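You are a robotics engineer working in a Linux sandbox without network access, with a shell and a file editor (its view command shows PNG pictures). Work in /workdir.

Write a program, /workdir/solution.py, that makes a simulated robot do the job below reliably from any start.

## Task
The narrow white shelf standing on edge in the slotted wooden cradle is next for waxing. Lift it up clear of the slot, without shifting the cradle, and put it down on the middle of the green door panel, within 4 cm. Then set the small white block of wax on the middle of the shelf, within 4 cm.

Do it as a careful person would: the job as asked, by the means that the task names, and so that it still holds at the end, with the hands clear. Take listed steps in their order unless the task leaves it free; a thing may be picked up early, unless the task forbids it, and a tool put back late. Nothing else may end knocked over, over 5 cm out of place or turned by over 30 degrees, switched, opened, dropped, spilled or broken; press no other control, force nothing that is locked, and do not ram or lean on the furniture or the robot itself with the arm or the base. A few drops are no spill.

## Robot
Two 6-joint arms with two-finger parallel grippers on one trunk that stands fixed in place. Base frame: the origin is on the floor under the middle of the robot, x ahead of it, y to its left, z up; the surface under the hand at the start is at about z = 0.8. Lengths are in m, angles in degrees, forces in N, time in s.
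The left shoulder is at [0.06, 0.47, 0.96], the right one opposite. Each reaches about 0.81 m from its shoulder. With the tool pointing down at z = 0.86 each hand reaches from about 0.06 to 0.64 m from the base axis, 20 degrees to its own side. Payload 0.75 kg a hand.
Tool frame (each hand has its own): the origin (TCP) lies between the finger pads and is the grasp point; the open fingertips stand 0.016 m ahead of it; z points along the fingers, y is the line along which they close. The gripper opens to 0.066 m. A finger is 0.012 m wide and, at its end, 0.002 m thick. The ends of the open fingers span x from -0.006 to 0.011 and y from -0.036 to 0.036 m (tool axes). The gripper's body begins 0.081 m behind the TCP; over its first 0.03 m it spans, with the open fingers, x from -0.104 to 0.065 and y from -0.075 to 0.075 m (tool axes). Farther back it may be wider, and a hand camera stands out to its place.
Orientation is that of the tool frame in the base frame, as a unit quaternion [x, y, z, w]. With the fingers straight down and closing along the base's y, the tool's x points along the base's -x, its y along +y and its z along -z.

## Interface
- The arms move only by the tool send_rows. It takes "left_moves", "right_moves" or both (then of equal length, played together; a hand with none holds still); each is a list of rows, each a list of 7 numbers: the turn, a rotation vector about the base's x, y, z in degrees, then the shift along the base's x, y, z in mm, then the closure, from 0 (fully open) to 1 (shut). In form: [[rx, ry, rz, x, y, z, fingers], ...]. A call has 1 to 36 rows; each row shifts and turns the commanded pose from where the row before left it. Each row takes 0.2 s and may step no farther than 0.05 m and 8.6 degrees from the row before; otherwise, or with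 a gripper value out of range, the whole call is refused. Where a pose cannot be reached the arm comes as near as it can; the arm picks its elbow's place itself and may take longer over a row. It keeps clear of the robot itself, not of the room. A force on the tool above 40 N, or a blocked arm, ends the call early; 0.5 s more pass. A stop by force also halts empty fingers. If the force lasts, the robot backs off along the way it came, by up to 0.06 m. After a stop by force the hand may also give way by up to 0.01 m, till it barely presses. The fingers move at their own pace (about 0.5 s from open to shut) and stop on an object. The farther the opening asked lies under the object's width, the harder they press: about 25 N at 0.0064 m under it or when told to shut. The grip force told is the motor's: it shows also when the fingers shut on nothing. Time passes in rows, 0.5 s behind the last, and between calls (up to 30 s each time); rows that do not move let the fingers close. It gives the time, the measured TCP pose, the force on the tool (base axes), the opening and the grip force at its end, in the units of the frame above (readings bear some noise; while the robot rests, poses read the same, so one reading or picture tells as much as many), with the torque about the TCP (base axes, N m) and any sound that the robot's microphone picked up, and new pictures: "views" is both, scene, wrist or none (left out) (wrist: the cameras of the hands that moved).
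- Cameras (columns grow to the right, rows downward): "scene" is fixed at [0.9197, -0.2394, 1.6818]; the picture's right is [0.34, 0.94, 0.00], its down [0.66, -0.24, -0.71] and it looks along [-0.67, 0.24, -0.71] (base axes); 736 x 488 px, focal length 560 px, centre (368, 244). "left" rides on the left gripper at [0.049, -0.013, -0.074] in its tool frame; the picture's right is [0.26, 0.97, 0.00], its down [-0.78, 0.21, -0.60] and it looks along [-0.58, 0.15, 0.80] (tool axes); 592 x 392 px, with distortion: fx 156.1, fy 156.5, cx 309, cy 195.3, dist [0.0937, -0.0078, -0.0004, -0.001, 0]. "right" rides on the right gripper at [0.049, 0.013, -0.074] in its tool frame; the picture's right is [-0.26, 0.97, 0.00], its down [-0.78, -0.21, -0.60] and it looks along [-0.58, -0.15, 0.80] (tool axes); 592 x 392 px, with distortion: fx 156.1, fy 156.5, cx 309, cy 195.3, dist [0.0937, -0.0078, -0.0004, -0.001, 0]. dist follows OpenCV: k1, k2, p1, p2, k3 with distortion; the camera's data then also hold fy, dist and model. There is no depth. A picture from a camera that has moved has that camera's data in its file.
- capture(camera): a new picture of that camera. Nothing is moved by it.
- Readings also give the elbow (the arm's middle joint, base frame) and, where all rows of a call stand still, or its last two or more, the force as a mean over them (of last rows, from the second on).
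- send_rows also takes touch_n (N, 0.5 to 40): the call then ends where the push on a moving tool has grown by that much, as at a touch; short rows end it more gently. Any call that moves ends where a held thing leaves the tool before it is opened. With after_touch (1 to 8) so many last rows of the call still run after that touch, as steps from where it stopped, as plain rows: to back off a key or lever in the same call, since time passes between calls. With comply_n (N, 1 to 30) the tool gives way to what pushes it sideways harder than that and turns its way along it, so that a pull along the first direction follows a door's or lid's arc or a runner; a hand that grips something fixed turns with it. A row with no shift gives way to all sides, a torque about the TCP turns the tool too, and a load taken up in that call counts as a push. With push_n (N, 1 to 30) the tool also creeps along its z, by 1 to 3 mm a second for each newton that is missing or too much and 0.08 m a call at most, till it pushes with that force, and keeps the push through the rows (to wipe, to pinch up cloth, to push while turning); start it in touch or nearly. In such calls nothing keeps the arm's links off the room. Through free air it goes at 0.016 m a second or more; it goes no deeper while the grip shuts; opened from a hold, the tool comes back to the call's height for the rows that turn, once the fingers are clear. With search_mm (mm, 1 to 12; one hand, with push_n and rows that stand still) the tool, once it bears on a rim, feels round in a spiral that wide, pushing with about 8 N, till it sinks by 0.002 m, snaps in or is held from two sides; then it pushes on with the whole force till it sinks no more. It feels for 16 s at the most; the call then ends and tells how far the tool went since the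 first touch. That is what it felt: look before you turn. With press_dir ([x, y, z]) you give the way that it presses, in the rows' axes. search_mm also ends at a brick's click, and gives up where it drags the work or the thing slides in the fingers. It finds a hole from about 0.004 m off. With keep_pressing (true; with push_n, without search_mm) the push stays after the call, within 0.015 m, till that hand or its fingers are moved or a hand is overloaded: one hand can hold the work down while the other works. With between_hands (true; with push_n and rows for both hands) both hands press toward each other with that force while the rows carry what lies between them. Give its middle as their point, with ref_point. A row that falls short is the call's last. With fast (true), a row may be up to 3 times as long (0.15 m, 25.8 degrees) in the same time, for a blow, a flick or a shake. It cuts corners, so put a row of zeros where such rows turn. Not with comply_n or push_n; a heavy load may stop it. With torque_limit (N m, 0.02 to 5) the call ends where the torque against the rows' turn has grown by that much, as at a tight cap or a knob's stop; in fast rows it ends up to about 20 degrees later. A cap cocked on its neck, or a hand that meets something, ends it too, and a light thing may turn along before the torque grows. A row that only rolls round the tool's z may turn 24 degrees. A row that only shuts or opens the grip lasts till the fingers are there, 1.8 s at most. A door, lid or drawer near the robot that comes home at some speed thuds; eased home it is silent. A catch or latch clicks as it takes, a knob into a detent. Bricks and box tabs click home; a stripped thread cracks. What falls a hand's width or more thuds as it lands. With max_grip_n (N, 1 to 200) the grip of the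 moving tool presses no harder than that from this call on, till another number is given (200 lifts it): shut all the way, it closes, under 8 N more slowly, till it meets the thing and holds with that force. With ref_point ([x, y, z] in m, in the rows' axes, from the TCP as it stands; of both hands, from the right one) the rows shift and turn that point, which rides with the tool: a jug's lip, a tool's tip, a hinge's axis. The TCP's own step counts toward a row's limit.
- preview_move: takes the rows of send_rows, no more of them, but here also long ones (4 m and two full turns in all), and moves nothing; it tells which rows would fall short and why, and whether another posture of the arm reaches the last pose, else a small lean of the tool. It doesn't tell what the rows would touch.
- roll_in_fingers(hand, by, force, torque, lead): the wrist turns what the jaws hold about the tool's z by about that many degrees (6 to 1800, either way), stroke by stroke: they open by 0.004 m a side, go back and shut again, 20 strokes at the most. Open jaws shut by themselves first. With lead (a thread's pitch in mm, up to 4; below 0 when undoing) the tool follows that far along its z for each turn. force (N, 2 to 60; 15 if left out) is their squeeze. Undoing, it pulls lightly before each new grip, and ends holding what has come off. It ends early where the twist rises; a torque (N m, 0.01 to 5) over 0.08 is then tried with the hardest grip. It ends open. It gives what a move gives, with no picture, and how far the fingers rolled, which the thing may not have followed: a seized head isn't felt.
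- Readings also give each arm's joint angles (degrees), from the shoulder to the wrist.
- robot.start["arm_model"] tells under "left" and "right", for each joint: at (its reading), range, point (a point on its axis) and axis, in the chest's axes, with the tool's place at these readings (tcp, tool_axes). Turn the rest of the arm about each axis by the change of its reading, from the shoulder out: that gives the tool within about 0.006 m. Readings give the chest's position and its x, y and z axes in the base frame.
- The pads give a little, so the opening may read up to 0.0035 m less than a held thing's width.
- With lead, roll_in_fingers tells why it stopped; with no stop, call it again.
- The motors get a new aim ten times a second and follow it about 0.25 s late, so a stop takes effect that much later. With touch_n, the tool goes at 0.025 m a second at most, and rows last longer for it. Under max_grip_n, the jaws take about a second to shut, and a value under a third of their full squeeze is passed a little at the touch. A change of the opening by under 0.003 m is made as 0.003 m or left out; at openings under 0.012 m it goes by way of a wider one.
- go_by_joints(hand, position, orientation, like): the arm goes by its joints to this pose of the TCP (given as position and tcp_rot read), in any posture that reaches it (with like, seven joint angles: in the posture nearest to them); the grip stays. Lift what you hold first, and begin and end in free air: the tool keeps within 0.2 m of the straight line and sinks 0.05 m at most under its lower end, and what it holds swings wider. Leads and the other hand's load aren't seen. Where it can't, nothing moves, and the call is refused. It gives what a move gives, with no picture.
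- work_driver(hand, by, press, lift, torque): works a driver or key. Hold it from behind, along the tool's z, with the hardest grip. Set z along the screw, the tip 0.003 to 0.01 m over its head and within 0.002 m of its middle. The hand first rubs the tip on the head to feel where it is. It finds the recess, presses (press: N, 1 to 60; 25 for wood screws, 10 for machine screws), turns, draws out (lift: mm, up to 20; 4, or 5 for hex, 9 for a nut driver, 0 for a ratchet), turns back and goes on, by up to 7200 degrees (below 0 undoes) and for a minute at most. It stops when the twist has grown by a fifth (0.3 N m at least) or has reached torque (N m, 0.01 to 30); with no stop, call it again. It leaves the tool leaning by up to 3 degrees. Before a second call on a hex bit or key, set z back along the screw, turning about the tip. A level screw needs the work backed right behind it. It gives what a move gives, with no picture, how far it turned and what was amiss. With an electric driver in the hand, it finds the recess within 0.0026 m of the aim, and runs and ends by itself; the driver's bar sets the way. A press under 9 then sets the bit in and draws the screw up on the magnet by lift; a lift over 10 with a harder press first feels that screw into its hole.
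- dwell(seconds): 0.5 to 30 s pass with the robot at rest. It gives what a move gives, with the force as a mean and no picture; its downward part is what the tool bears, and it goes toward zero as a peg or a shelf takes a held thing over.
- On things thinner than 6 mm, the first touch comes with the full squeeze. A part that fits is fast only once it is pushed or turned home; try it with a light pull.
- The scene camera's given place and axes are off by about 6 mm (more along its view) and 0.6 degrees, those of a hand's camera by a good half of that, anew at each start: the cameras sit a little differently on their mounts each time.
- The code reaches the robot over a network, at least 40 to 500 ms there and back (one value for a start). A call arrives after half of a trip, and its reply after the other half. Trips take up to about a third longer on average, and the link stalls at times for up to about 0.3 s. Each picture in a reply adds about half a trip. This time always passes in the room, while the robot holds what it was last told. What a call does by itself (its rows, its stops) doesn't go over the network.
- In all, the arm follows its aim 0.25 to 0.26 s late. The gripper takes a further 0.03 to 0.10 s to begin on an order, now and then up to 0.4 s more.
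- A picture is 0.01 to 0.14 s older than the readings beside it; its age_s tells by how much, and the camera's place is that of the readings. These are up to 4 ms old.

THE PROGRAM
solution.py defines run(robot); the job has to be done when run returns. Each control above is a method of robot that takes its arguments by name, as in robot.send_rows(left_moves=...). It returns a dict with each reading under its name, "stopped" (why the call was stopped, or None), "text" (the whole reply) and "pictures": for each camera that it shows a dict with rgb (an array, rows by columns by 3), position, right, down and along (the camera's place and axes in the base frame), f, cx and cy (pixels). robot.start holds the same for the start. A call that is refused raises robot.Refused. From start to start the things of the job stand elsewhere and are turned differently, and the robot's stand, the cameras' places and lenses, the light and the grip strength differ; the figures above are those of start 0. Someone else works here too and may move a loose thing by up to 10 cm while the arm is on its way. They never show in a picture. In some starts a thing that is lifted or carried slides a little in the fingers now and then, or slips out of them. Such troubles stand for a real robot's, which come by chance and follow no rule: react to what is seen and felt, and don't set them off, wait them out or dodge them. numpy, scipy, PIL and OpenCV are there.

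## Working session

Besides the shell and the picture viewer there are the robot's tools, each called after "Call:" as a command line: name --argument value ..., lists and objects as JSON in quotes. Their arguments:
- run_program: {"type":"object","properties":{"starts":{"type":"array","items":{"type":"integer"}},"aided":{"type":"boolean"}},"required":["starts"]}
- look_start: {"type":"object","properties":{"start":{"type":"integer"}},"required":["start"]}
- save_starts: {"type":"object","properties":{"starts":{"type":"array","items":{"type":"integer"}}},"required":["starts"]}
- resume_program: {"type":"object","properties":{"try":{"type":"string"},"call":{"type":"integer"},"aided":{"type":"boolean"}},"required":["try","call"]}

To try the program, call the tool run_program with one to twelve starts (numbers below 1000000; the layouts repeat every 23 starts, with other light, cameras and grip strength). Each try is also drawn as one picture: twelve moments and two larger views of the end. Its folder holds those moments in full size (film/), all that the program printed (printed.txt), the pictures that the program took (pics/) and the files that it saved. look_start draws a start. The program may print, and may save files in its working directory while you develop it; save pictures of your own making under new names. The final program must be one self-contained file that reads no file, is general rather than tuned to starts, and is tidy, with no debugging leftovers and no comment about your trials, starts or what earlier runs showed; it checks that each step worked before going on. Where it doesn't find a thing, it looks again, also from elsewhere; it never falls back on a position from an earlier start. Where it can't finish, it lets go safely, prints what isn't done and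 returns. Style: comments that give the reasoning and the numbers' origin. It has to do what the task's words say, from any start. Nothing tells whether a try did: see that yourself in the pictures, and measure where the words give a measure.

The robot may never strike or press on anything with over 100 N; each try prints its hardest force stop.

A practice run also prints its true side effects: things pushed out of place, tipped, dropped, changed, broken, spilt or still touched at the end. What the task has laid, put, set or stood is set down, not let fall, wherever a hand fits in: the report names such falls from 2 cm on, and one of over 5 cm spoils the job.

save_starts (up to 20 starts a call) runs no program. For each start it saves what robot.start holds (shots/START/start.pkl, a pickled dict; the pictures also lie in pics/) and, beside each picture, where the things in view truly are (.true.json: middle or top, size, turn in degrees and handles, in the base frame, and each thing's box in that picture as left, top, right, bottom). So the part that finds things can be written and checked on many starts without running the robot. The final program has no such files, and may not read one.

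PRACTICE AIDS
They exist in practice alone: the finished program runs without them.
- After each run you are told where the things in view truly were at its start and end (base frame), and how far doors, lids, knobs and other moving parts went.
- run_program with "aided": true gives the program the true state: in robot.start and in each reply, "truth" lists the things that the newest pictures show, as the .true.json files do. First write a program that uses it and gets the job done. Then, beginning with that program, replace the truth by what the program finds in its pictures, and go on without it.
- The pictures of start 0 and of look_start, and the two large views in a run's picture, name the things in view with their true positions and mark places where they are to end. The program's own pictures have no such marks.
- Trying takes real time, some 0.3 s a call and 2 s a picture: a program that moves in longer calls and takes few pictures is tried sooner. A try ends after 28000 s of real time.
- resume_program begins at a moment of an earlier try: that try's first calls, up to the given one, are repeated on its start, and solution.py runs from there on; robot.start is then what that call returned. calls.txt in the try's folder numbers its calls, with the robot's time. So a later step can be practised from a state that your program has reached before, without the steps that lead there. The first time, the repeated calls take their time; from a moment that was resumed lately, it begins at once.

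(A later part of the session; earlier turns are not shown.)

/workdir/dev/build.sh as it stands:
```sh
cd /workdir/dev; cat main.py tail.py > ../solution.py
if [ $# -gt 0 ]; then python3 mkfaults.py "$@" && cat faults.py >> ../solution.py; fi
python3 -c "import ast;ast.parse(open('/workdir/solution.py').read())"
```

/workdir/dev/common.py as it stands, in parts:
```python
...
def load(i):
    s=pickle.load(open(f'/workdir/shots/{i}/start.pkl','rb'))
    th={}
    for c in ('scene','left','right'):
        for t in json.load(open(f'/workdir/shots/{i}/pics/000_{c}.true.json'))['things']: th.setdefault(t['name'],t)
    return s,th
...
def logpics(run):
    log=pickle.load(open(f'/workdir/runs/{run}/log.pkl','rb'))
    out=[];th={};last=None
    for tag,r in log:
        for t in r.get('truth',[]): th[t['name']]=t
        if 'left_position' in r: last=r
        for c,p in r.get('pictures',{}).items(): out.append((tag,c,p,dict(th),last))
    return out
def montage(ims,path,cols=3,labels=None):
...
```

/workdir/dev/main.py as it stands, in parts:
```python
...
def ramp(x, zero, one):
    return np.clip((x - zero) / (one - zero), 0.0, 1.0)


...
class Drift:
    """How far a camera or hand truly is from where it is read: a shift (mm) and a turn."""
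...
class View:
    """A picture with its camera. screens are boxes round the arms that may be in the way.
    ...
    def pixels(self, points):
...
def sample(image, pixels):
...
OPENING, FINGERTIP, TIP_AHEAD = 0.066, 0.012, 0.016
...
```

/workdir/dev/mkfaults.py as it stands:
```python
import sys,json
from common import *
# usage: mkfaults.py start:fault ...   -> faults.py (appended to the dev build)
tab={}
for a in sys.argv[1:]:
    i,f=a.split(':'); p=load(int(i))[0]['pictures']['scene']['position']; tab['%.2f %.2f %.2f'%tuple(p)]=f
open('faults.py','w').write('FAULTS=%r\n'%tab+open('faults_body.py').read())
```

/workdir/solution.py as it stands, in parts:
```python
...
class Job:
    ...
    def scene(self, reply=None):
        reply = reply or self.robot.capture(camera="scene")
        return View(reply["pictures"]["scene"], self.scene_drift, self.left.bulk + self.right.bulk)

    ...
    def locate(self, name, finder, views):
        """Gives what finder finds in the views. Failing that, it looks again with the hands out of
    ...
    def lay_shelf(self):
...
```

View /workdir/runs/020_start116/film.png

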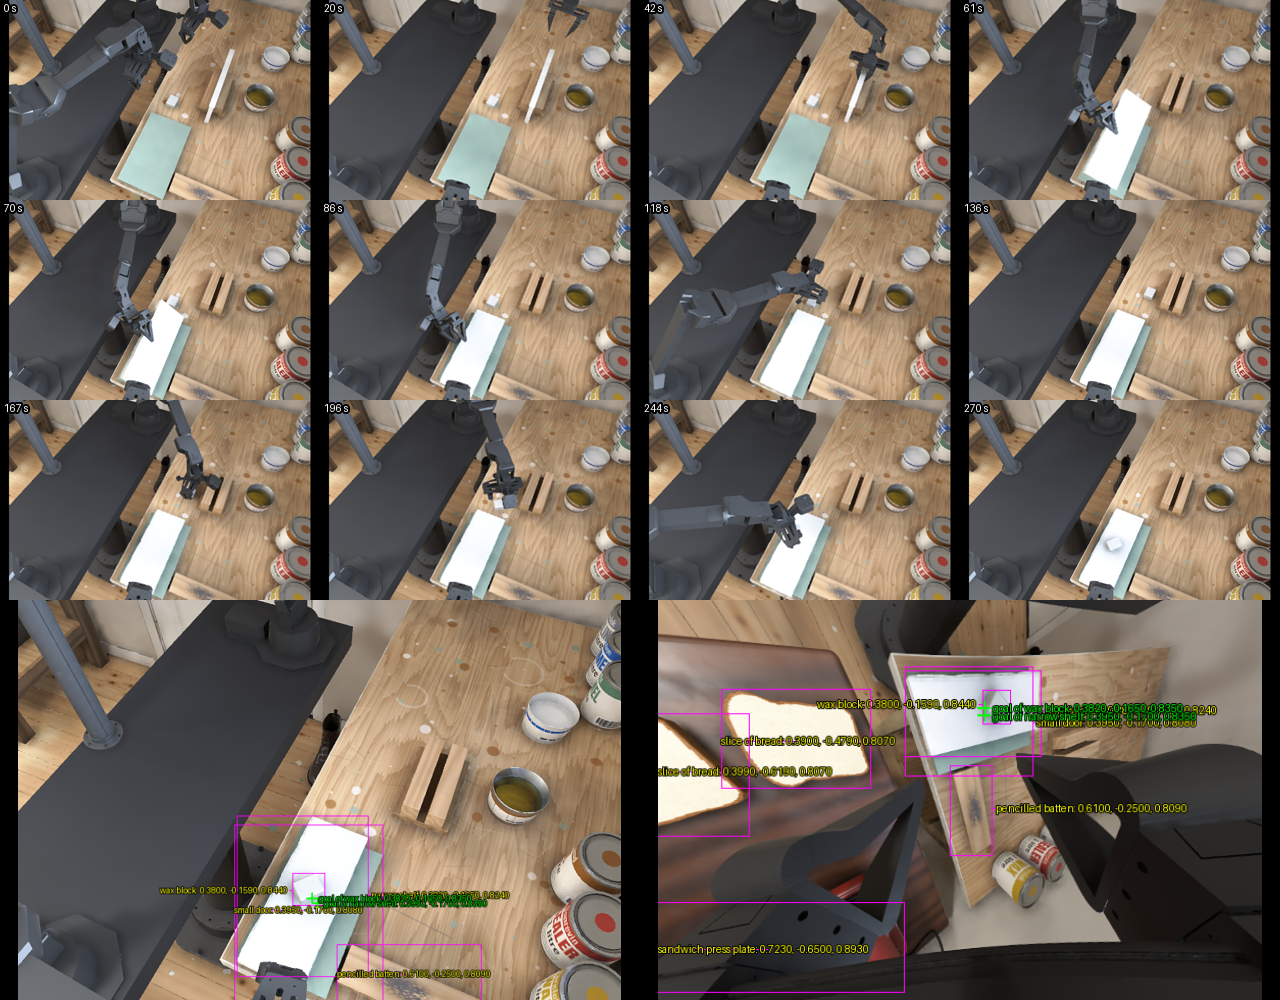

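View /workdir/runs/020_start123/film.png

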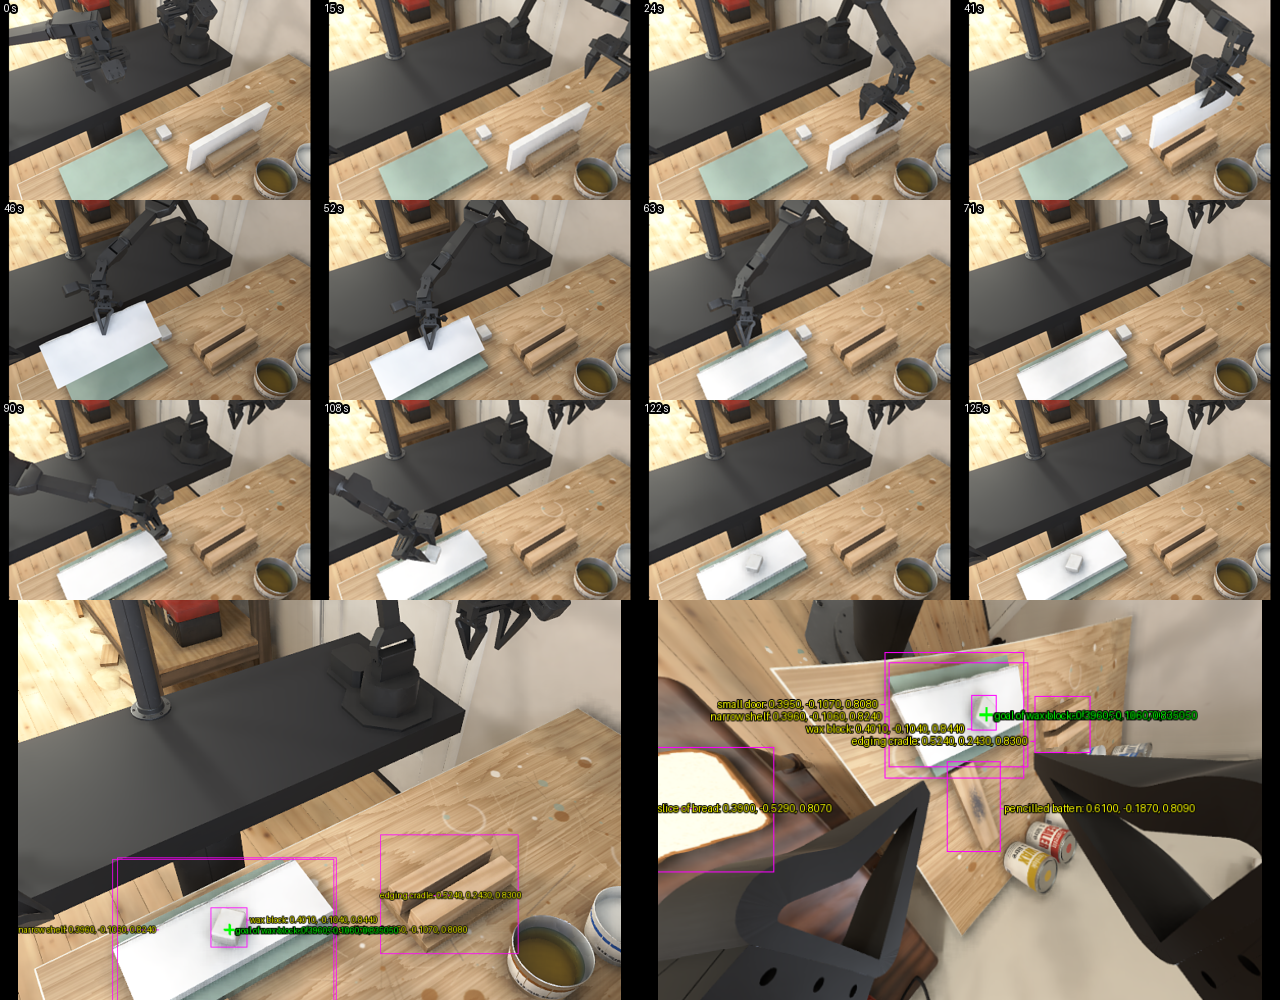

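```bash
cd /workdir/dev && sh build.sh && cat >> ../solution.py <<'EOF'
TRACE = ("take_shelf", "lift_shelf")
def _only(self):
    self.door = self.locate("door panel", self.find_door, [self.scene(self.robot.start)])
    self.lay_shelf()
Job.do = _only
Job.lower_shelf = lambda self: True
Job.let_go = lambda self: None
EOF
tail -8 ../solution.py
```

```text
        open("my.txt", "w").write("\n".join(_out) + "\n"); pickle.dump(p.log, open("log.pkl", "wb"))
TRACE = ("take_shelf", "lift_shelf")
def _only(self):
    self.door = self.locate("door panel", self.find_door, [self.scene(self.robot.start)])
    self.lay_shelf()
Job.do = _only
Job.lower_shelf = lambda self: True
Job.let_go = lambda self: None
```

Call:
run_program --starts '[123,124,125,58,101,104]' --aided true

```text
start 123: the program ran to its end; ended at 42 s after 31 calls; force stops 0; side effects: raw shelf is still touched; picture: runs/021_start123/film.png
truly, at the start (base frame, m): narrow shelf middle [0.53, 0.243, 0.878], turned -90.0 degrees; small door middle [0.395, -0.107, 0.808], turned -90.0 degrees; wax block middle [0.364, 0.103, 0.812], turned 177.0 degrees; edging cradle middle [0.53, 0.243, 0.83], turned -90.0 degrees; pencilled batten middle [0.61, -0.187, 0.809], turned -180.0 degrees
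truly, at the end (base frame, m): narrow shelf middle [0.53, 0.243, 0.996], turned -90.0 degrees; small door middle [0.395, -0.107, 0.808], turned -90.0 degrees; wax block middle [0.364, 0.103, 0.812], turned 177.0 degrees; edging cradle middle [0.527, 0.243, 0.83], turned -90.0 degrees; pot of worktop oil middle [0.7, 0.273, 0.833], turned -90.0 degrees; paint pot middle [0.73, 0.42, 0.833], turned -90.0 degrees; slice of bread middle [0.39, -0.529, 0.807]; pencilled batten middle [0.61, -0.187, 0.809], turned -180.0 degrees; tin of oil middle [0.86, 0.138, 0.862], turned -110.0 degrees; tin of sealer middle [0.86, 0.013, 0.862], turned -69.0 degrees; slice of bread middle [0.4, -0.669, 0.807]
Not done: laying the shelf on the middle of the door panel.
Not done: setting the wax on the middle of the shelf.

start 124: the program ran to its end; ended at 57 s after 31 calls; force stops 0; side effects: raw shelf is still touched; picture: runs/021_start124/film.png
truly, at the start (base frame, m): narrow shelf middle [0.48, 0.23, 0.878], turned -90.0 degrees; small door middle [0.352, -0.03, 0.808], turned -1.0 degrees; wax block middle [0.359, 0.215, 0.812], turned 19.0 degrees; edging cradle middle [0.48, 0.23, 0.83], turned -90.0 degrees; pencilled batten middle [0.56, -0.2, 0.809], turned 180.0 degrees; pot of worktop oil middle [0.65, 0.26, 0.833], turned -90.0 degrees; paint pot middle [0.68, 0.42, 0.833], turned -90.0 degrees
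truly, at the end (base frame, m): narrow shelf middle [0.48, 0.226, 0.999], turned -90.0 degrees; small door middle [0.352, -0.03, 0.808], turned -1.0 degrees; wax block middle [0.359, 0.215, 0.812], turned 19.0 degrees; edging cradle middle [0.478, 0.23, 0.83], turned -90.0 degrees; pot of worktop oil middle [0.65, 0.26, 0.833], turned -90.0 degrees; pencilled batten middle [0.56, -0.2, 0.809], turned 180.0 degrees; paint pot middle [0.68, 0.42, 0.833], turned -90.0 degrees; tin of oil middle [0.81, 0.125, 0.862], turned -110.0 degrees; slice of bread middle [0.34, -0.529, 0.807]; tin of sealer middle [0.81, 0.0, 0.862], turned -69.0 degrees
Not done: laying the shelf on the middle of the door panel.
Not done: setting the wax on the middle of the shelf.

start 125: the program ran to its end; ended at 47 s after 32 calls; force stops 0; side effects: raw shelf is still touched; picture: runs/021_start125/film.png
truly, at the start (base frame, m): narrow shelf middle [0.48, 0.261, 0.878], turned -90.0 degrees; small door middle [0.345, -0.089, 0.808], turned -90.0 degrees; wax block middle [0.37, 0.143, 0.812], turned -160.0 degrees; edging cradle middle [0.48, 0.261, 0.83], turned -90.0 degrees; pot of worktop oil middle [0.65, 0.291, 0.833], turned -90.0 degrees; pencilled batten middle [0.56, -0.169, 0.809], turned 180.0 degrees; paint pot middle [0.68, 0.42, 0.833], turned -90.0 degrees
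truly, at the end (base frame, m): narrow shelf middle [0.482, 0.26, 0.999], turned -90.0 degrees; small door middle [0.345, -0.089, 0.808], turned -90.0 degrees; wax block middle [0.37, 0.143, 0.812], turned -160.0 degrees; edging cradle middle [0.479, 0.261, 0.83], turned -90.0 degrees; pot of worktop oil middle [0.65, 0.291, 0.833], turned -90.0 degrees; paint pot middle [0.68, 0.42, 0.833], turned -90.0 degrees; slice of bread middle [0.34, -0.529, 0.807]; pencilled batten middle [0.56, -0.169, 0.809], turned 180.0 degrees; tin of oil middle [0.81, 0.156, 0.862], turned -110.0 degrees; tin of sealer middle [0.81, 0.031, 0.862], turned -69.0 degrees; slice of bread middle [0.349, -0.669, 0.807]
Not done: laying the shelf on the middle of the door panel.
Not done: setting the wax on the middle of the shelf.

start 58: the program ran to its end; ended at 53 s after 30 calls; force stops 0; side effects: raw shelf is still touched; picture: runs/021_start58/film.png
truly, at the start (base frame, m): narrow shelf middle [0.489, 0.22, 0.878], turned -90.0 degrees; small door middle [0.424, -0.037, 0.808], turned 175.0 degrees; wax block middle [0.36, 0.117, 0.812], turned -97.0 degrees; edging cradle middle [0.489, 0.22, 0.83], turned -90.0 degrees; pot of worktop oil middle [0.659, 0.25, 0.833], turned -90.0 degrees; pencilled batten middle [0.569, -0.21, 0.809], turned -180.0 degrees
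truly, at the end (base frame, m): narrow shelf middle [0.493, 0.22, 1.002], turned -89.0 degrees; small door middle [0.424, -0.037, 0.808], turned 175.0 degrees; wax block middle [0.36, 0.117, 0.812], turned -97.0 degrees; edging cradle middle [0.488, 0.22, 0.83], turned -90.0 degrees; pot of worktop oil middle [0.659, 0.25, 0.833], turned -90.0 degrees; pencilled batten middle [0.569, -0.21, 0.809], turned -180.0 degrees; slice of bread middle [0.39, -0.479, 0.807]; tin of oil middle [0.819, 0.115, 0.862], turned -110.0 degrees; tin of wax middle [0.819, -0.135, 0.862], turned -87.0 degrees; tin of sealer middle [0.819, -0.01, 0.862], turned -69.0 degrees
Not done: laying the shelf on the middle of the door panel.
Not done: setting the wax on the middle of the shelf.

start 101: the program ran to its end; ended at 96 s after 50 calls; force stops 0; side effects: raw shelf is still touched; picture: runs/021_start101/film.png
truly, at the start (base frame, m): narrow shelf middle [0.48, 0.23, 0.878], turned -90.0 degrees; small door middle [0.352, -0.03, 0.808], turned -1.0 degrees; wax block middle [0.359, 0.215, 0.812], turned 19.0 degrees; slice of bread middle [0.34, -0.529, 0.807]; slice of bread middle [0.35, -0.669, 0.807]; edging cradle middle [0.48, 0.23, 0.83], turned -90.0 degrees; sandwich press plate middle [0.673, -0.7, 0.893], turned to -0.0 degrees (shut 0.0, open 100.0); pencilled batten middle [0.56, -0.2, 0.809], turned -180.0 degrees; sandwich press middle [0.696, -0.7, 0.834], turned -90.0 degrees; pot of worktop oil middle [0.65, 0.26, 0.833], turned -90.0 degrees
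truly, at the end (base frame, m): narrow shelf middle [0.479, 0.227, 0.997], turned -89.0 degrees; small door middle [0.352, -0.03, 0.808], turned -1.0 degrees; wax block middle [0.359, 0.215, 0.812], turned 19.0 degrees; edging cradle middle [0.482, 0.234, 0.83], turned -89.0 degrees; pot of worktop oil middle [0.65, 0.26, 0.833], turned -90.0 degrees; pencilled batten middle [0.56, -0.2, 0.809], turned -180.0 degrees; paint pot middle [0.68, 0.42, 0.833], turned -90.0 degrees; tin of oil middle [0.81, 0.125, 0.862], turned -110.0 degrees; slice of bread middle [0.34, -0.529, 0.807]; tin of sealer middle [0.81, 0.0, 0.862], turned -69.0 degrees
truly, parts that move: sandwich press plate turns from 0 (shut) to 100 (open) degrees: -0 at the start, -0 to -0 on the way, -0 at the end
Not done: laying the shelf on the middle of the door panel.
Not done: setting the wax on the middle of the shelf.

start 104: the program ran to its end; ended at 48 s after 33 calls; force stops 0; side effects: raw shelf is still touched; picture: runs/021_start104/film.png
truly, at the start (base frame, m): narrow shelf middle [0.489, 0.22, 0.878], turned -90.0 degrees; small door middle [0.424, -0.037, 0.808], turned 175.0 degrees; wax block middle [0.36, 0.117, 0.812], turned -97.0 degrees; edging cradle middle [0.489, 0.22, 0.83], turned -90.0 degrees; pot of worktop oil middle [0.659, 0.25, 0.833], turned -90.0 degrees; pencilled batten middle [0.569, -0.21, 0.809], turned 180.0 degrees; paint pot middle [0.73, 0.47, 0.833], turned -90.0 degrees
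truly, at the end (base frame, m): narrow shelf middle [0.493, 0.219, 0.998], turned -90.0 degrees; small door middle [0.424, -0.037, 0.808], turned 175.0 degrees; wax block middle [0.36, 0.117, 0.812], turned -97.0 degrees; edging cradle middle [0.488, 0.22, 0.83], turned -90.0 degrees; pot of worktop oil middle [0.659, 0.25, 0.833], turned -90.0 degrees; pencilled batten middle [0.569, -0.21, 0.809], turned 180.0 degrees; slice of bread middle [0.39, -0.479, 0.807]; tin of oil middle [0.819, 0.115, 0.862], turned -110.0 degrees; paint pot middle [0.73, 0.47, 0.833], turned -90.0 degrees; tin of wax middle [0.819, -0.135, 0.862], turned -87.0 degrees; tin of sealer middle [0.819, -0.01, 0.862], turned -69.0 degrees
Not done: laying the shelf on the middle of the door panel.
Not done: setting the wax on the middle of the shelf.
```

```bash
cd /workdir && cp dev/clean_v6.py solution.py && for s in 123 124 101 58; do echo == $s; sed -n '/^tip/,$p' runs/021_start$s/my.txt | grep -v "^track" | sed 's/door\[[^]]*\]//; s/wax\[[^]]*\]//; s/left //' | cut -c1-140 | tail -44; done
```

```text
== 123
tip [11.5 8.3 0.0] 0.4929
wrist shelf <0.528 0.241 0.878 y89.1 t0.0,90.0> 0.6532
        #10 take_shelf t24 p[0.5276, 0.2492, 0.9719] w0.0655 F[-13.4, 6.0, -1.2]
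        #11 take_shelf t25 p[0.5291, 0.2462, 0.9715] w0.0655 F[-17.5, 5.2, -2.8]
near shelf <0.529 0.241 0.878 y89.9 t0.0,90.0> 0.797 0.001099 [0.2 -5.6 2.4 -1.1 -0.0 1.4]
        #13 take_shelf t27 p[0.5298, 0.2447, 0.9278] w0.0655 F[2.4, -1.2, 4.9]
        #14 take_shelf t28 p[0.5295, 0.2457, 0.9226] w0.0655 F[0.6, -0.9, 3.7]
near shelf <0.529 0.241 0.878 y90.1 t0.0,90.0> 0.7324 0.001258 [0.3 -8.1 2.5 -0.9 0.2 1.5]
        #16 take_shelf t29 p[0.5273, 0.2492, 0.9103] w0.0655 F[2.5, -1.0, 5.6]
at shelf 0.001071 [-1.0 -0.0 -0.2]
      T17 shelf[0.528, 0.243, 0.878, -90.0, 1] cradle[0.529, 0.243, 0.83, -90.0, 0]
        #17 take_shelf t30 p[0.5275, 0.2499, 0.9092] w0.0158 F[-2.3, -0.5, 3.6]
      T18 shelf[0.526, 0.245, 0.878, -90.0, 0] cradle[0.526, 0.243, 0.83, -90.0, 0]
        #18 lift_shelf t31 p[0.5259, 0.2512, 0.9091] w0.0158 F[-15.2, 5.3, -6.0]
      T19 shelf[0.526, 0.245, 0.879, -90.0, 1]
        #19 lift_shelf t32 p[0.5261, 0.2511, 0.9099] w0.0158 F[-14.0, 3.9, -7.9]
      T20 shelf[0.527, 0.243, 0.882, -90.0, 1]
        #20 lift_shelf t32 p[0.5275, 0.2499, 0.9129] w0.0158 F[-11.2, 3.1, -8.3]
      T21 shelf[0.527, 0.243, 0.883, -90.0, 1]
        #21 lift_shelf t33 p[0.5274, 0.2497, 0.9137] w0.0158 F[-6.2, 2.2, -10.0]
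        #22 lift_shelf t34 p[0.5274, 0.2496, 0.9141] w0.0158 F[9.7, -3.5, -10.1]
      T23 shelf[0.528, 0.243, 0.889, -90.0, 0]
        #23 lift_shelf t35 p[0.5276, 0.2499, 0.9204] w0.0158 F[7.5, -3.2, -11.1]
      T24 shelf[0.528, 0.243, 0.897, -90.0, 1]
        #24 lift_shelf t36 p[0.5278, 0.2495, 0.9275] w0.0158 F[1.0, 0.0, -12.6]
      T25 shelf[0.528, 0.244, 0.902, -90.0, 0] cradle[0.527, 0.243, 0.83, -90.0, 0]
        #25 lift_shelf t36 p[0.5277, 0.2503, 0.9334] w0.0158 F[1.8, -1.0, -13.9]
      T26 shelf[0.528, 0.244, 0.91, -90.0, 0]
        #26 lift_shelf t37 p[0.5278, 0.2506, 0.941] w0.0158 F[1.9, 0.1, -12.3]
      T27 shelf[0.529, 0.243, 0.917, -90.0, 1]
        #27 lift_shelf t38 p[0.5291, 0.2496, 0.9476] w0.0158 F[1.3, -0.6, -13.3]
      T28 shelf[0.527, 0.243, 0.924, -90.0, 0]
        #28 lift_shelf t39 p[0.5273, 0.2494, 0.9546] w0.0158 F[2.5, -1.1, -12.3]
      T29 shelf[0.528, 0.242, 0.931, -90.0, 1]
        #29 lift_shelf t40 p[0.5277, 0.2488, 0.962] w0.0158 F[1.2, -1.9, -13.0]
      T30 shelf[0.528, 0.242, 0.941, -90.0, 1]
        #30 lift_shelf t40 p[0.5283, 0.2485, 0.9719] w0.0158 F[-1.3, -0.7, -12.5]
lift 0.003145
      T31 shelf[0.53, 0.243, 0.996, -90.0, 1]
        #31 lift_shelf t42 p[0.5305, 0.2491, 1.0266] w0.0158 F[1.3, -0.5, -11.7]
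== 124
tip [8.5 5.3 0.0] 0.7569
wrist shelf <0.470 0.225 0.878 y89.9 t0.0,90.0> 0.5382
        #10 take_shelf t31 p[0.4771, 0.2331, 0.9747] w0.0658 F[-14.0, 5.9, -1.2]
        #11 take_shelf t32 p[0.4786, 0.2296, 0.9756] w0.0658 F[-12.5, 5.0, -0.8]
near shelf <0.477 0.225 0.878 y90.1 t0.0,90.0> 0.8039 0.0006649 [0.9 -4.7 -8.7 -0.5 -3.6 -0.1]
        #13 take_shelf t34 p[0.48, 0.2291, 0.9393] w0.0658 F[2.5, 0.1, 5.8]
        #14 take_shelf t36 p[0.4763, 0.23, 0.933] w0.0658 F[2.3, 0.4, 4.6]
near shelf <0.479 0.225 0.878 y90.3 t0.0,90.0> 0.6573 0.0008157 [0.4 -6.1 -2.5 0.8 -3.9 0.4]
        #16 take_shelf t38 p[0.4769, 0.2293, 0.9165] w0.0658 F[1.7, -0.4, 6.0]
        #17 take_shelf t39 p[0.478, 0.2313, 0.9147] w0.0658 F[2.7, -0.6, 6.9]
at shelf 0.0008424 [-0.3 -0.1 -0.8]
      T18 shelf[0.478, 0.23, 0.878, -90.0, 1] cradle[0.479, 0.23, 0.83, -90.0, 0]
        #18 take_shelf t40 p[0.4785, 0.2319, 0.9131] w0.0157 F[-6.1, 1.7, 3.1]
      T19 shelf[0.476, 0.232, 0.878, -90.0, 0] cradle[0.477, 0.23, 0.83, -90.0, 0]
        #19 lift_shelf t42 p[0.4772, 0.2333, 0.9132] w0.0157 F[-9.8, 3.3, -5.4]
      T20 shelf[0.476, 0.232, 0.879, -90.0, 0]
        #20 lift_shelf t43 p[0.477, 0.2338, 0.9137] w0.0157 F[-5.0, 2.1, -5.5]
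      T21 shelf[0.477, 0.23, 0.882, -90.0, 0]
        #21 lift_shelf t44 p[0.4782, 0.232, 0.9173] w0.0157 F[-9.5, 2.5, -8.5]
      T22 shelf[0.478, 0.229, 0.883, -90.0, 0]
        #22 lift_shelf t45 p[0.4788, 0.2315, 0.9177] w0.0157 F[13.6, -3.9, -6.4]
      T23 shelf[0.476, 0.229, 0.885, -90.0, 0]
        #23 lift_shelf t46 p[0.4777, 0.2314, 0.9199] w0.0157 F[1.4, -0.8, -13.3]
      T24 shelf[0.477, 0.229, 0.893, -90.0, 1]
        #24 lift_shelf t47 p[0.4779, 0.2313, 0.9274] w0.0157 F[6.7, -2.4, -11.6]
      T25 shelf[0.478, 0.229, 0.898, -90.0, 1]
        #25 lift_shelf t48 p[0.4785, 0.2315, 0.9328] w0.0157 F[2.9, -2.2, -12.2]
      T26 shelf[0.478, 0.23, 0.906, -90.0, 1]
        #26 lift_shelf t50 p[0.4785, 0.2319, 0.9403] w0.0157 F[2.3, -1.9, -13.5]
      T27 shelf[0.479, 0.229, 0.914, -90.0, 1] cradle[0.478, 0.23, 0.83, -90.0, 0]
        #27 lift_shelf t51 p[0.4799, 0.2315, 0.9486] w0.0157 F[-0.6, -0.4, -12.5]
      T28 shelf[0.478, 0.229, 0.92, -90.0, 1]
        #28 lift_shelf t52 p[0.4791, 0.232, 0.9541] w0.0157 F[1.9, -1.8, -12.6]
      T29 shelf[0.477, 0.229, 0.927, -90.0, 1]
        #29 lift_shelf t53 p[0.4785, 0.2326, 0.9615] w0.0157 F[3.7, -1.7, -12.6]
      T30 shelf[0.48, 0.229, 0.934, -90.0, 1]
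        #30 lift_shelf t54 p[0.4803, 0.2321, 0.9682] w0.0157 F[1.7, -0.4, -12.0]
lift 0.005224
      T31 shelf[0.48, 0.226, 0.999, -90.0, 1]
        #31 lift_shelf t56 p[0.4814, 0.2307, 1.0327] w0.0157 F[1.9, -0.4, -12.9]
== 101
        #21 take_shelf t63 p[0.4645, 0.3283, 1.0416] w0.0660 F[-14.4, 2.7, -5.4]
        #22 align_camera t65 p[0.465, 0.3278, 1.0417] w0.0000 F[-8.0, 2.0, -1.4]
        #24 align_camera t66 p[0.4652, 0.3276, 1.0418] w0.0653 F[-1.9, 1.5, 1.6]
tip [4.0 0.3 0.0] 0.8725
wrist shelf <0.473 0.224 0.878 y90.3 t0.0,90.0> 0.6206
        #27 take_shelf t70 p[0.4757, 0.2251, 0.9736] w0.0653 F[-13.7, 6.4, -0.9]
near shelf <0.474 0.224 0.878 y90.5 t-0.0,90.0> 0.7944 0.001798 [-0.9 -0.4 -10.5 -2.1 -2.9 -0.6]
        #29 take_shelf t72 p[0.4783, 0.2228, 0.9408] w0.0653 F[1.7, 0.8, 6.6]
        #30 take_shelf t73 p[0.4759, 0.2237, 0.9345] w0.0653 F[1.2, 0.3, 4.8]
near shelf <0.473 0.224 0.878 y92.8 t-0.0,90.0> 0.5143 0.001331 [-0.6 -1.3 -9.8 -1.9 0.7 1.8]
        #32 take_shelf t75 p[0.4722, 0.2258, 0.9102] w0.0653 F[13.0, -4.6, 0.9]
        #33 take_shelf t76 p[0.4722, 0.224, 0.9151] w0.0653 F[13.2, -4.7, -3.0]
        #34 take_shelf t77 p[0.4739, 0.2247, 0.9241] w0.0653 F[15.7, -6.7, -1.7]
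        #35 take_shelf t78 p[0.4745, 0.2265, 0.9239] w0.0653 F[13.4, -4.6, -2.2]
        #36 take_shelf t80 p[0.4742, 0.2261, 0.9241] w0.0653 F[6.2, -2.3, -5.0]
        #37 take_shelf t81 p[0.4734, 0.226, 0.9243] w0.0653 F[-0.6, 0.4, -5.5]
at shelf 0.001765 [-0.3 0.9 1.5]
      T38 shelf[0.476, 0.23, 0.879, -90.0, 3] cradle[0.478, 0.23, 0.83, -90.0, 0]
        #38 take_shelf t82 p[0.4739, 0.2253, 0.9256] w0.0158 F[0.3, -1.0, -0.1]
      T39 shelf[0.473, 0.231, 0.879, -90.0, 3] cradle[0.476, 0.231, 0.831, -90.0, 1]
        #39 lift_shelf t83 p[0.4714, 0.2262, 0.9264] w0.0158 F[-4.8, 2.0, -3.9]
      T40 shelf[0.474, 0.231, 0.881, -90.0, 3] cradle[0.476, 0.231, 0.83, -90.0, 0]
        #40 lift_shelf t84 p[0.4717, 0.2257, 0.9277] w0.0158 F[-3.2, 1.3, -12.2]
      T41 shelf[0.475, 0.23, 0.883, -90.0, 3] cradle[0.477, 0.231, 0.83, -90.0, 0]
        #41 lift_shelf t86 p[0.4732, 0.2248, 0.9299] w0.0158 F[-3.3, -0.1, -13.1]
      T42 shelf[0.476, 0.23, 0.885, -90.0, 3] cradle[0.479, 0.231, 0.83, -90.0, 0]
        #42 lift_shelf t87 p[0.4748, 0.2241, 0.9322] w0.0158 F[1.6, -2.2, -14.9]
      T43 shelf[0.477, 0.231, 0.892, -89.0, 4] cradle[0.48, 0.233, 0.83, -89.0, 0]
        #43 lift_shelf t88 p[0.4753, 0.2246, 0.9397] w0.0158 F[3.7, -2.7, -14.9]
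      T44 shelf[0.477, 0.232, 0.9, -89.0, 6] cradle[0.481, 0.234, 0.83, -89.0, 0]
        #44 lift_shelf t89 p[0.4741, 0.2254, 0.9475] w0.0158 F[1.8, -1.3, -14.8]
      T45 shelf[0.477, 0.231, 0.91, -90.0, 6] cradle[0.482, 0.234, 0.83, -89.0, 0]
        #45 lift_shelf t90 p[0.474, 0.2252, 0.9575] w0.0158 F[1.1, -1.8, -13.2]
      T46 shelf[0.478, 0.231, 0.917, -89.0, 6] cradle[0.482, 0.234, 0.83, -90.0, 0]
        #46 lift_shelf t91 p[0.4747, 0.2251, 0.9646] w0.0158 F[1.0, -1.6, -13.5]
      T47 shelf[0.478, 0.232, 0.926, -90.0, 6] cradle[0.482, 0.234, 0.83, -89.0, 0]
        #47 lift_shelf t92 p[0.4751, 0.2256, 0.9731] w0.0158 F[1.7, -1.6, -13.9]
      T48 shelf[0.477, 0.232, 0.932, -89.0, 6]
        #48 lift_shelf t93 p[0.4745, 0.226, 0.9793] w0.0158 F[3.1, -0.6, -12.5]
      T49 shelf[0.477, 0.231, 0.94, -89.0, 6]
        #49 lift_shelf t94 p[0.4745, 0.2253, 0.9869] w0.0158 F[0.1, 1.2, -11.8]
lift 0.001432
      T50 shelf[0.479, 0.227, 0.996, -89.0, 5]
        #50 lift_shelf t96 p[0.477, 0.223, 1.0435] w0.0158 F[1.3, -0.4, -11.7]
== 58
tip [9.0 3.3 0.0] 0.7669
wrist shelf <0.496 0.221 0.878 y90.6 t0.0,90.0> 0.649
        #10 take_shelf t31 p[0.4904, 0.2281, 0.9835] w0.0656 F[3.0, -0.2, 6.3]
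        #11 take_shelf t32 p[0.4897, 0.2235, 0.9763] w0.0656 F[-2.2, 1.9, 5.2]
near shelf <0.488 0.221 0.878 y89.7 t0.0,90.0> 0.8004 0.002042 [0.1 -7.5 -10.5 3.7 2.3 -1.7]
        #13 take_shelf t34 p[0.488, 0.2265, 0.9367] w0.0656 F[4.4, -0.7, 6.9]
near shelf <0.488 0.221 0.878 y89.7 t0.0,90.0> 0.3068 0.00205 [0.1 -6.3 -12.1 3.2 2.1 -1.9]
        #15 take_shelf t36 p[0.4893, 0.2269, 0.9251] w0.0656 F[4.5, -0.7, 6.9]
at shelf 0.001052 [1.0 -0.1 -0.0]
      T16 shelf[0.487, 0.22, 0.878, -90.0, 1] cradle[0.488, 0.22, 0.83, -90.0, 0]
        #16 take_shelf t37 p[0.4893, 0.2274, 0.9235] w0.0157 F[1.0, 1.2, 6.4]
        #17 lift_shelf t38 p[0.4891, 0.2276, 0.9236] w0.0157 F[1.4, 0.1, -0.2]
      T18 shelf[0.483, 0.223, 0.878, -90.0, 0] cradle[0.484, 0.221, 0.83, -90.0, 0]
        #18 lift_shelf t39 p[0.4863, 0.2295, 0.9236] w0.0157 F[-10.1, 4.7, -7.3]
      T19 shelf[0.484, 0.221, 0.88, -90.0, 0]
        #19 lift_shelf t40 p[0.4866, 0.2278, 0.9254] w0.0157 F[-11.1, 3.9, -8.8]
      T20 shelf[0.486, 0.22, 0.883, -90.0, 0] cradle[0.485, 0.221, 0.83, -90.0, 0]
        #20 lift_shelf t42 p[0.4889, 0.2269, 0.9285] w0.0157 F[-11.1, 3.0, -10.7]
      T21 shelf[0.487, 0.219, 0.885, -90.0, 1] cradle[0.487, 0.22, 0.83, -90.0, 0]
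        #21 lift_shelf t43 p[0.4899, 0.2264, 0.9308] w0.0157 F[-7.3, 0.5, -13.3]
      T22 shelf[0.487, 0.219, 0.887, -90.0, 1]
        #22 lift_shelf t44 p[0.4899, 0.2267, 0.9336] w0.0157 F[4.5, -1.9, -13.4]
      T23 shelf[0.487, 0.22, 0.895, -90.0, 1]
        #23 lift_shelf t45 p[0.4894, 0.2273, 0.9415] w0.0157 F[4.9, -2.8, -13.3]
      T24 shelf[0.488, 0.22, 0.901, -90.0, 0]
        #24 lift_shelf t46 p[0.4899, 0.2271, 0.9477] w0.0157 F[-2.4, 0.6, -14.1]
      T25 shelf[0.488, 0.22, 0.908, -90.0, 1]
        #25 lift_shelf t47 p[0.4898, 0.2272, 0.9544] w0.0157 F[1.9, -2.6, -14.3]
      T26 shelf[0.488, 0.219, 0.916, -90.0, 1]
        #26 lift_shelf t48 p[0.4899, 0.2265, 0.9619] w0.0157 F[-3.5, -0.7, -14.3]
      T27 shelf[0.488, 0.221, 0.92, -90.0, 0] cradle[0.488, 0.22, 0.83, -90.0, 0]
        #27 lift_shelf t49 p[0.4903, 0.2282, 0.9666] w0.0157 F[-1.3, 0.0, -16.2]
      T28 shelf[0.489, 0.222, 0.928, -90.0, 1]
        #28 lift_shelf t50 p[0.4907, 0.228, 0.9743] w0.0157 F[0.3, 0.2, -15.3]
      T29 shelf[0.487, 0.221, 0.934, -90.0, 0]
        #29 lift_shelf t51 p[0.4888, 0.2278, 0.9805] w0.0157 F[-0.2, -0.6, -15.0]
lift 0.003068
      T30 shelf[0.493, 0.22, 1.001, -89.0, 1]
        #30 lift_shelf t53 p[0.4925, 0.2258, 1.0485] w0.0157 F[-2.7, 1.3, -13.8]
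```

```bash
cd /workdir/dev && cat > t42.py <<'EOF'
from common import *
from main import *
import sys,glob,os
ims=[];lab=[]
for run in sys.argv[1:]:
    run=os.path.basename(run)
    for tag,c,p,th,last in logpics(run):
        if tag!='align_camera': continue
        position=np.array(last['left_position']);axes=Rotation.from_quat(last['left_tcp_rot']).as_matrix()
        view=View(p,Drift(1,1),(),(position,axes))
        wedge = np.array([[min(0.75 * y, -0.45 * y), y, TIP_AHEAD] for y in np.linspace(-0.012, 0.012, 25)])
        tips = np.array([[x, y, 0] for x in np.arange(0, 0.018, 0.0005) for y in np.arange(-0.009, 0.009, 0.00025)])
        inner, outer = (sample(view.light, view.pixels(position + (tips[:, None] + wedge + [gap, 0, 0]) @ axes.T)) for gap in (-0.001, 0.001))
        dark = np.median(inner[tips[:, 0] == 0])
        shown = (ramp(outer - dark, 0.1, 0.5) - ramp(inner - dark, 0.1, 0.5)).mean(1); t=tips[shown.argmax()]
        x,y=np.meshgrid(np.arange(.03,-.02,-.0002),np.arange(-.025,.025,.0002),indexing='ij')
        im=sample(view.rgb,view.pixels(position+np.stack([x,y,np.full_like(x,.016)],-1)@axes.T)).astype(np.uint8).copy()
        im[:,125,0]=255
        cv2.circle(im,(int(125+t[1]/.0002),int((.03-t[0])/.0002)),3,(0,255,0),1)
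        ims.append(im);lab.append('%s %.1f %.2f'%(run[9:],t[1]*1000,shown.max())); break
montage(ims,'/tmp/a.png',5,lab)
EOF
python3 t42.py ../runs/021_start12* ../runs/019*
```

```text
(no output)
```

View /tmp/a.png

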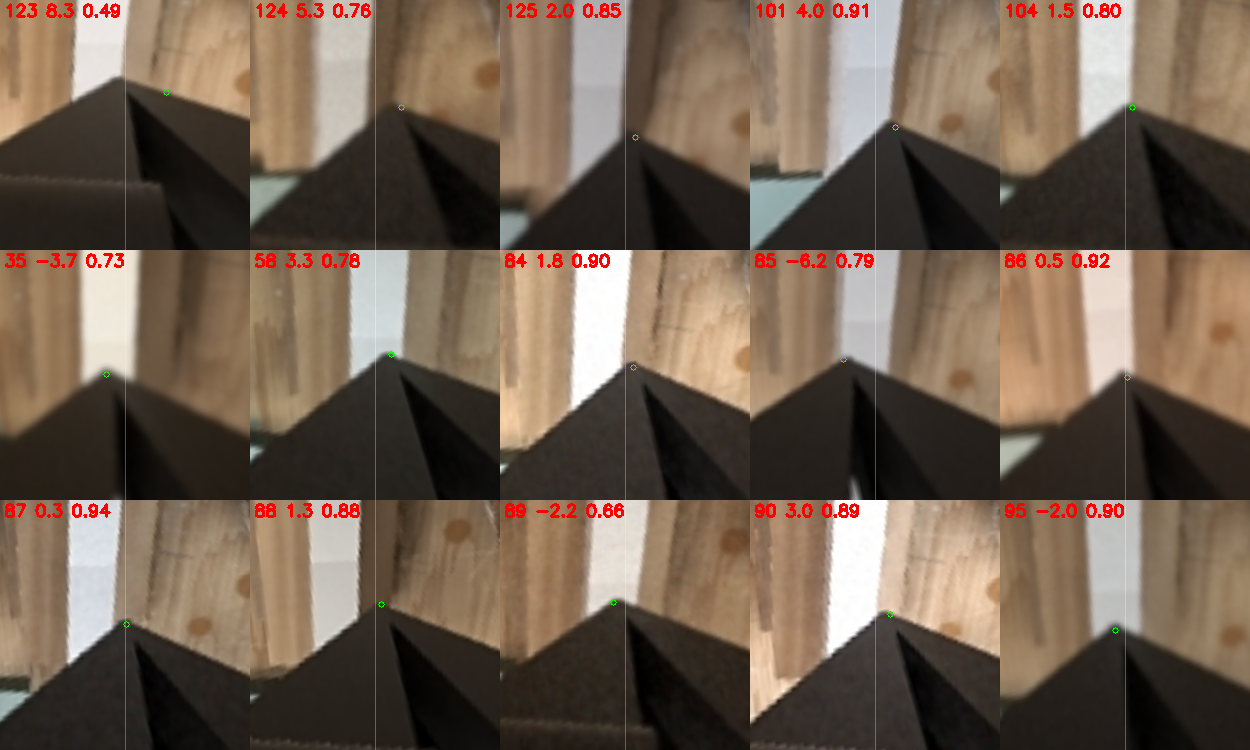

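```bash
cd /workdir/dev && cat > t43.py <<'EOF'
from common import *
from main import *
import sys,glob,os
def est(view,position,axes,w=.008,c=15,far=.002):
    wedge = np.array([[min(0.7 * y, -0.42 * y), y, TIP_AHEAD] for y in np.linspace(-w, w, 25)])
    tips = np.array([[x, y, 0] for x in np.arange(0, 0.018, 0.00025) for y in np.arange(-0.009, 0.009, 0.00025)])
    deep, inner, outer, beyond = (sample(view.sharp.mean(2), view.pixels(position + (tips[:, None] + wedge + [gap, 0, 0]) @ axes.T)) for gap in (-far,-0.0005, 0.0005,far))
    dark=np.exp(sample(view.light, view.pixels(position + (tips[:, None] + wedge + [-far, 0, 0]) @ axes.T)))
    shown=((outer-inner)/(np.abs(beyond-deep)+c)*ramp(np.log(dark),-0.5,-0.8)).mean(1)
    return tips[shown.argmax()],shown.max()
def est2(view,position,axes,w=.008):
    wedge = np.array([[min(0.7 * y, -0.42 * y), y, TIP_AHEAD] for y in np.linspace(-w, w, 25)])
    tips = np.array([[x, y, 0] for x in np.arange(0, 0.018, 0.00025) for y in np.arange(-0.009, 0.009, 0.00025)])
    inner, outer = (sample(view.light, view.pixels(position + (tips[:, None] + wedge + [gap, 0, 0]) @ axes.T)) for gap in (-0.001,0.001))
    shown=(ramp(outer-inner,0,.4)*ramp(inner,-0.5,-0.8)).mean(1)
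    return tips[shown.argmax()],shown.max()
D=[]
for run in sorted(glob.glob('../runs/021_start12*'))+sorted(glob.glob('../runs/019*')):
    run=os.path.basename(run); s=run.split('start')[1]
    L=pickle.load(open(f'/workdir/runs/{run}/log.pkl','rb'))
    tag,c,p,th,last=[x for x in logpics(run) if x[0]=='align_camera'][0]
    D.append((s,p,last))
for run in sorted(glob.glob('../runs/018*')):
    o=pickle.load(open(run+'/tips.pkl','rb')); D.append(('s'+run.split('start')[1],o[1]['pictures']['left'],o[1]))
ims=[];lab=[];R={}
for s,p,last in D:
    position=np.array(last['left_position']);axes=Rotation.from_quat(last['left_tcp_rot']).as_matrix()
    view=View(p,Drift(1,1),(),(position,axes))
    E=[est(view,position,axes),est(view,position,axes,.012),est2(view,position,axes)]
    R[s]=np.array([e[0][1]*1000 for e in E])
    print(s,' | '.join('%.1f %.2f %.2f'%(e[0][0]*1000,e[0][1]*1000,e[1]) for e in E))
    x,y=np.meshgrid(np.arange(.02,-.005,-.000125),np.arange(-.0125,.0125,.000125),indexing='ij')
    im=sample(view.rgb,view.pixels(position+np.stack([x,y,np.full_like(x,.016)],-1)@axes.T)).astype(np.uint8).copy()
    for e,col in zip(E[::2],((0,255,0),(255,0,0))): cv2.circle(im,(int(100+e[0][1]/.000125),int((.02-e[0][0])/.000125)),3,col,1)
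    ims.append(im);lab.append(s)
montage(ims,'/tmp/a.png',7,lab)
d=np.array([R[s]-R['s'+s] for s in R if 's'+s in R]); print(d.mean(0),d.std(0))
EOF
python3 t43.py
```

```text
123 15.2 -1.75 0.37 | 15.5 -1.75 0.35 | 11.2 8.75 0.75
124 9.2 4.00 0.34 | 9.2 4.50 0.33 | 8.8 4.50 0.82
125 3.3 1.50 0.33 | 2.8 1.75 0.31 | 2.8 2.00 0.90
101 5.5 3.50 0.42 | 5.2 4.00 0.39 | 5.0 4.00 0.98
104 9.2 0.75 0.41 | 9.2 1.00 0.40 | 8.2 0.75 1.00
35 5.8 -4.00 0.33 | 6.0 -3.75 0.33 | 4.8 -4.00 0.95
58 9.5 2.50 0.50 | 9.5 2.75 0.46 | 8.5 2.50 0.99
84 7.5 1.50 0.51 | 7.5 1.75 0.48 | 6.8 1.75 0.95
85 8.8 -6.25 0.47 | 8.8 -6.25 0.46 | 7.5 -7.00 1.00
86 5.5 0.00 0.37 | 5.5 0.00 0.36 | 4.2 -0.25 1.00
87 6.0 0.00 0.54 | 5.8 0.25 0.51 | 5.2 0.25 1.00
88 9.5 0.75 0.52 | 9.5 1.00 0.53 | 9.2 1.25 0.93
89 10.5 -1.75 0.51 | 10.5 -1.75 0.49 | 9.5 -2.00 0.98
90 7.8 2.50 0.51 | 7.8 2.50 0.50 | 6.8 2.50 0.88
95 5.0 -2.25 0.39 | 5.0 -2.00 0.37 | 3.5 -2.25 1.00
s101 6.2 3.25 0.42 | 6.0 3.75 0.38 | 6.0 4.00 1.00
s104 10.0 1.00 0.45 | 10.0 1.00 0.43 | 9.5 0.75 0.95
s35 7.0 -4.25 0.35 | 7.0 -4.25 0.34 | 6.5 -4.00 0.98
s58 9.8 2.25 0.41 | 9.8 2.50 0.42 | 9.8 2.50 0.90
s84 7.5 0.75 0.48 | 7.5 1.00 0.52 | 7.0 1.00 0.99
s85 9.8 -6.00 0.41 | 9.8 -6.00 0.40 | 9.2 -5.50 1.00
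s86 5.5 -0.25 0.36 | 5.2 -0.25 0.34 | 5.0 0.00 0.97
s87 6.2 -1.00 0.46 | 6.2 -0.75 0.43 | 6.5 -0.50 0.86
s88 10.0 0.75 0.54 | 10.0 1.00 0.51 | 9.8 0.75 1.00
s89 10.8 -1.75 0.61 | 10.8 -1.75 0.58 | 9.8 -2.25 1.00
s90 8.2 2.75 0.43 | 8.2 2.75 0.46 | 8.2 2.50 0.82
s95 5.2 -2.25 0.35 | 5.2 -2.00 0.35 | 4.5 -2.50 1.00
[0.16666667 0.20833333 0.0625    ] [0.372678   0.36562352 0.5601804 ]
```

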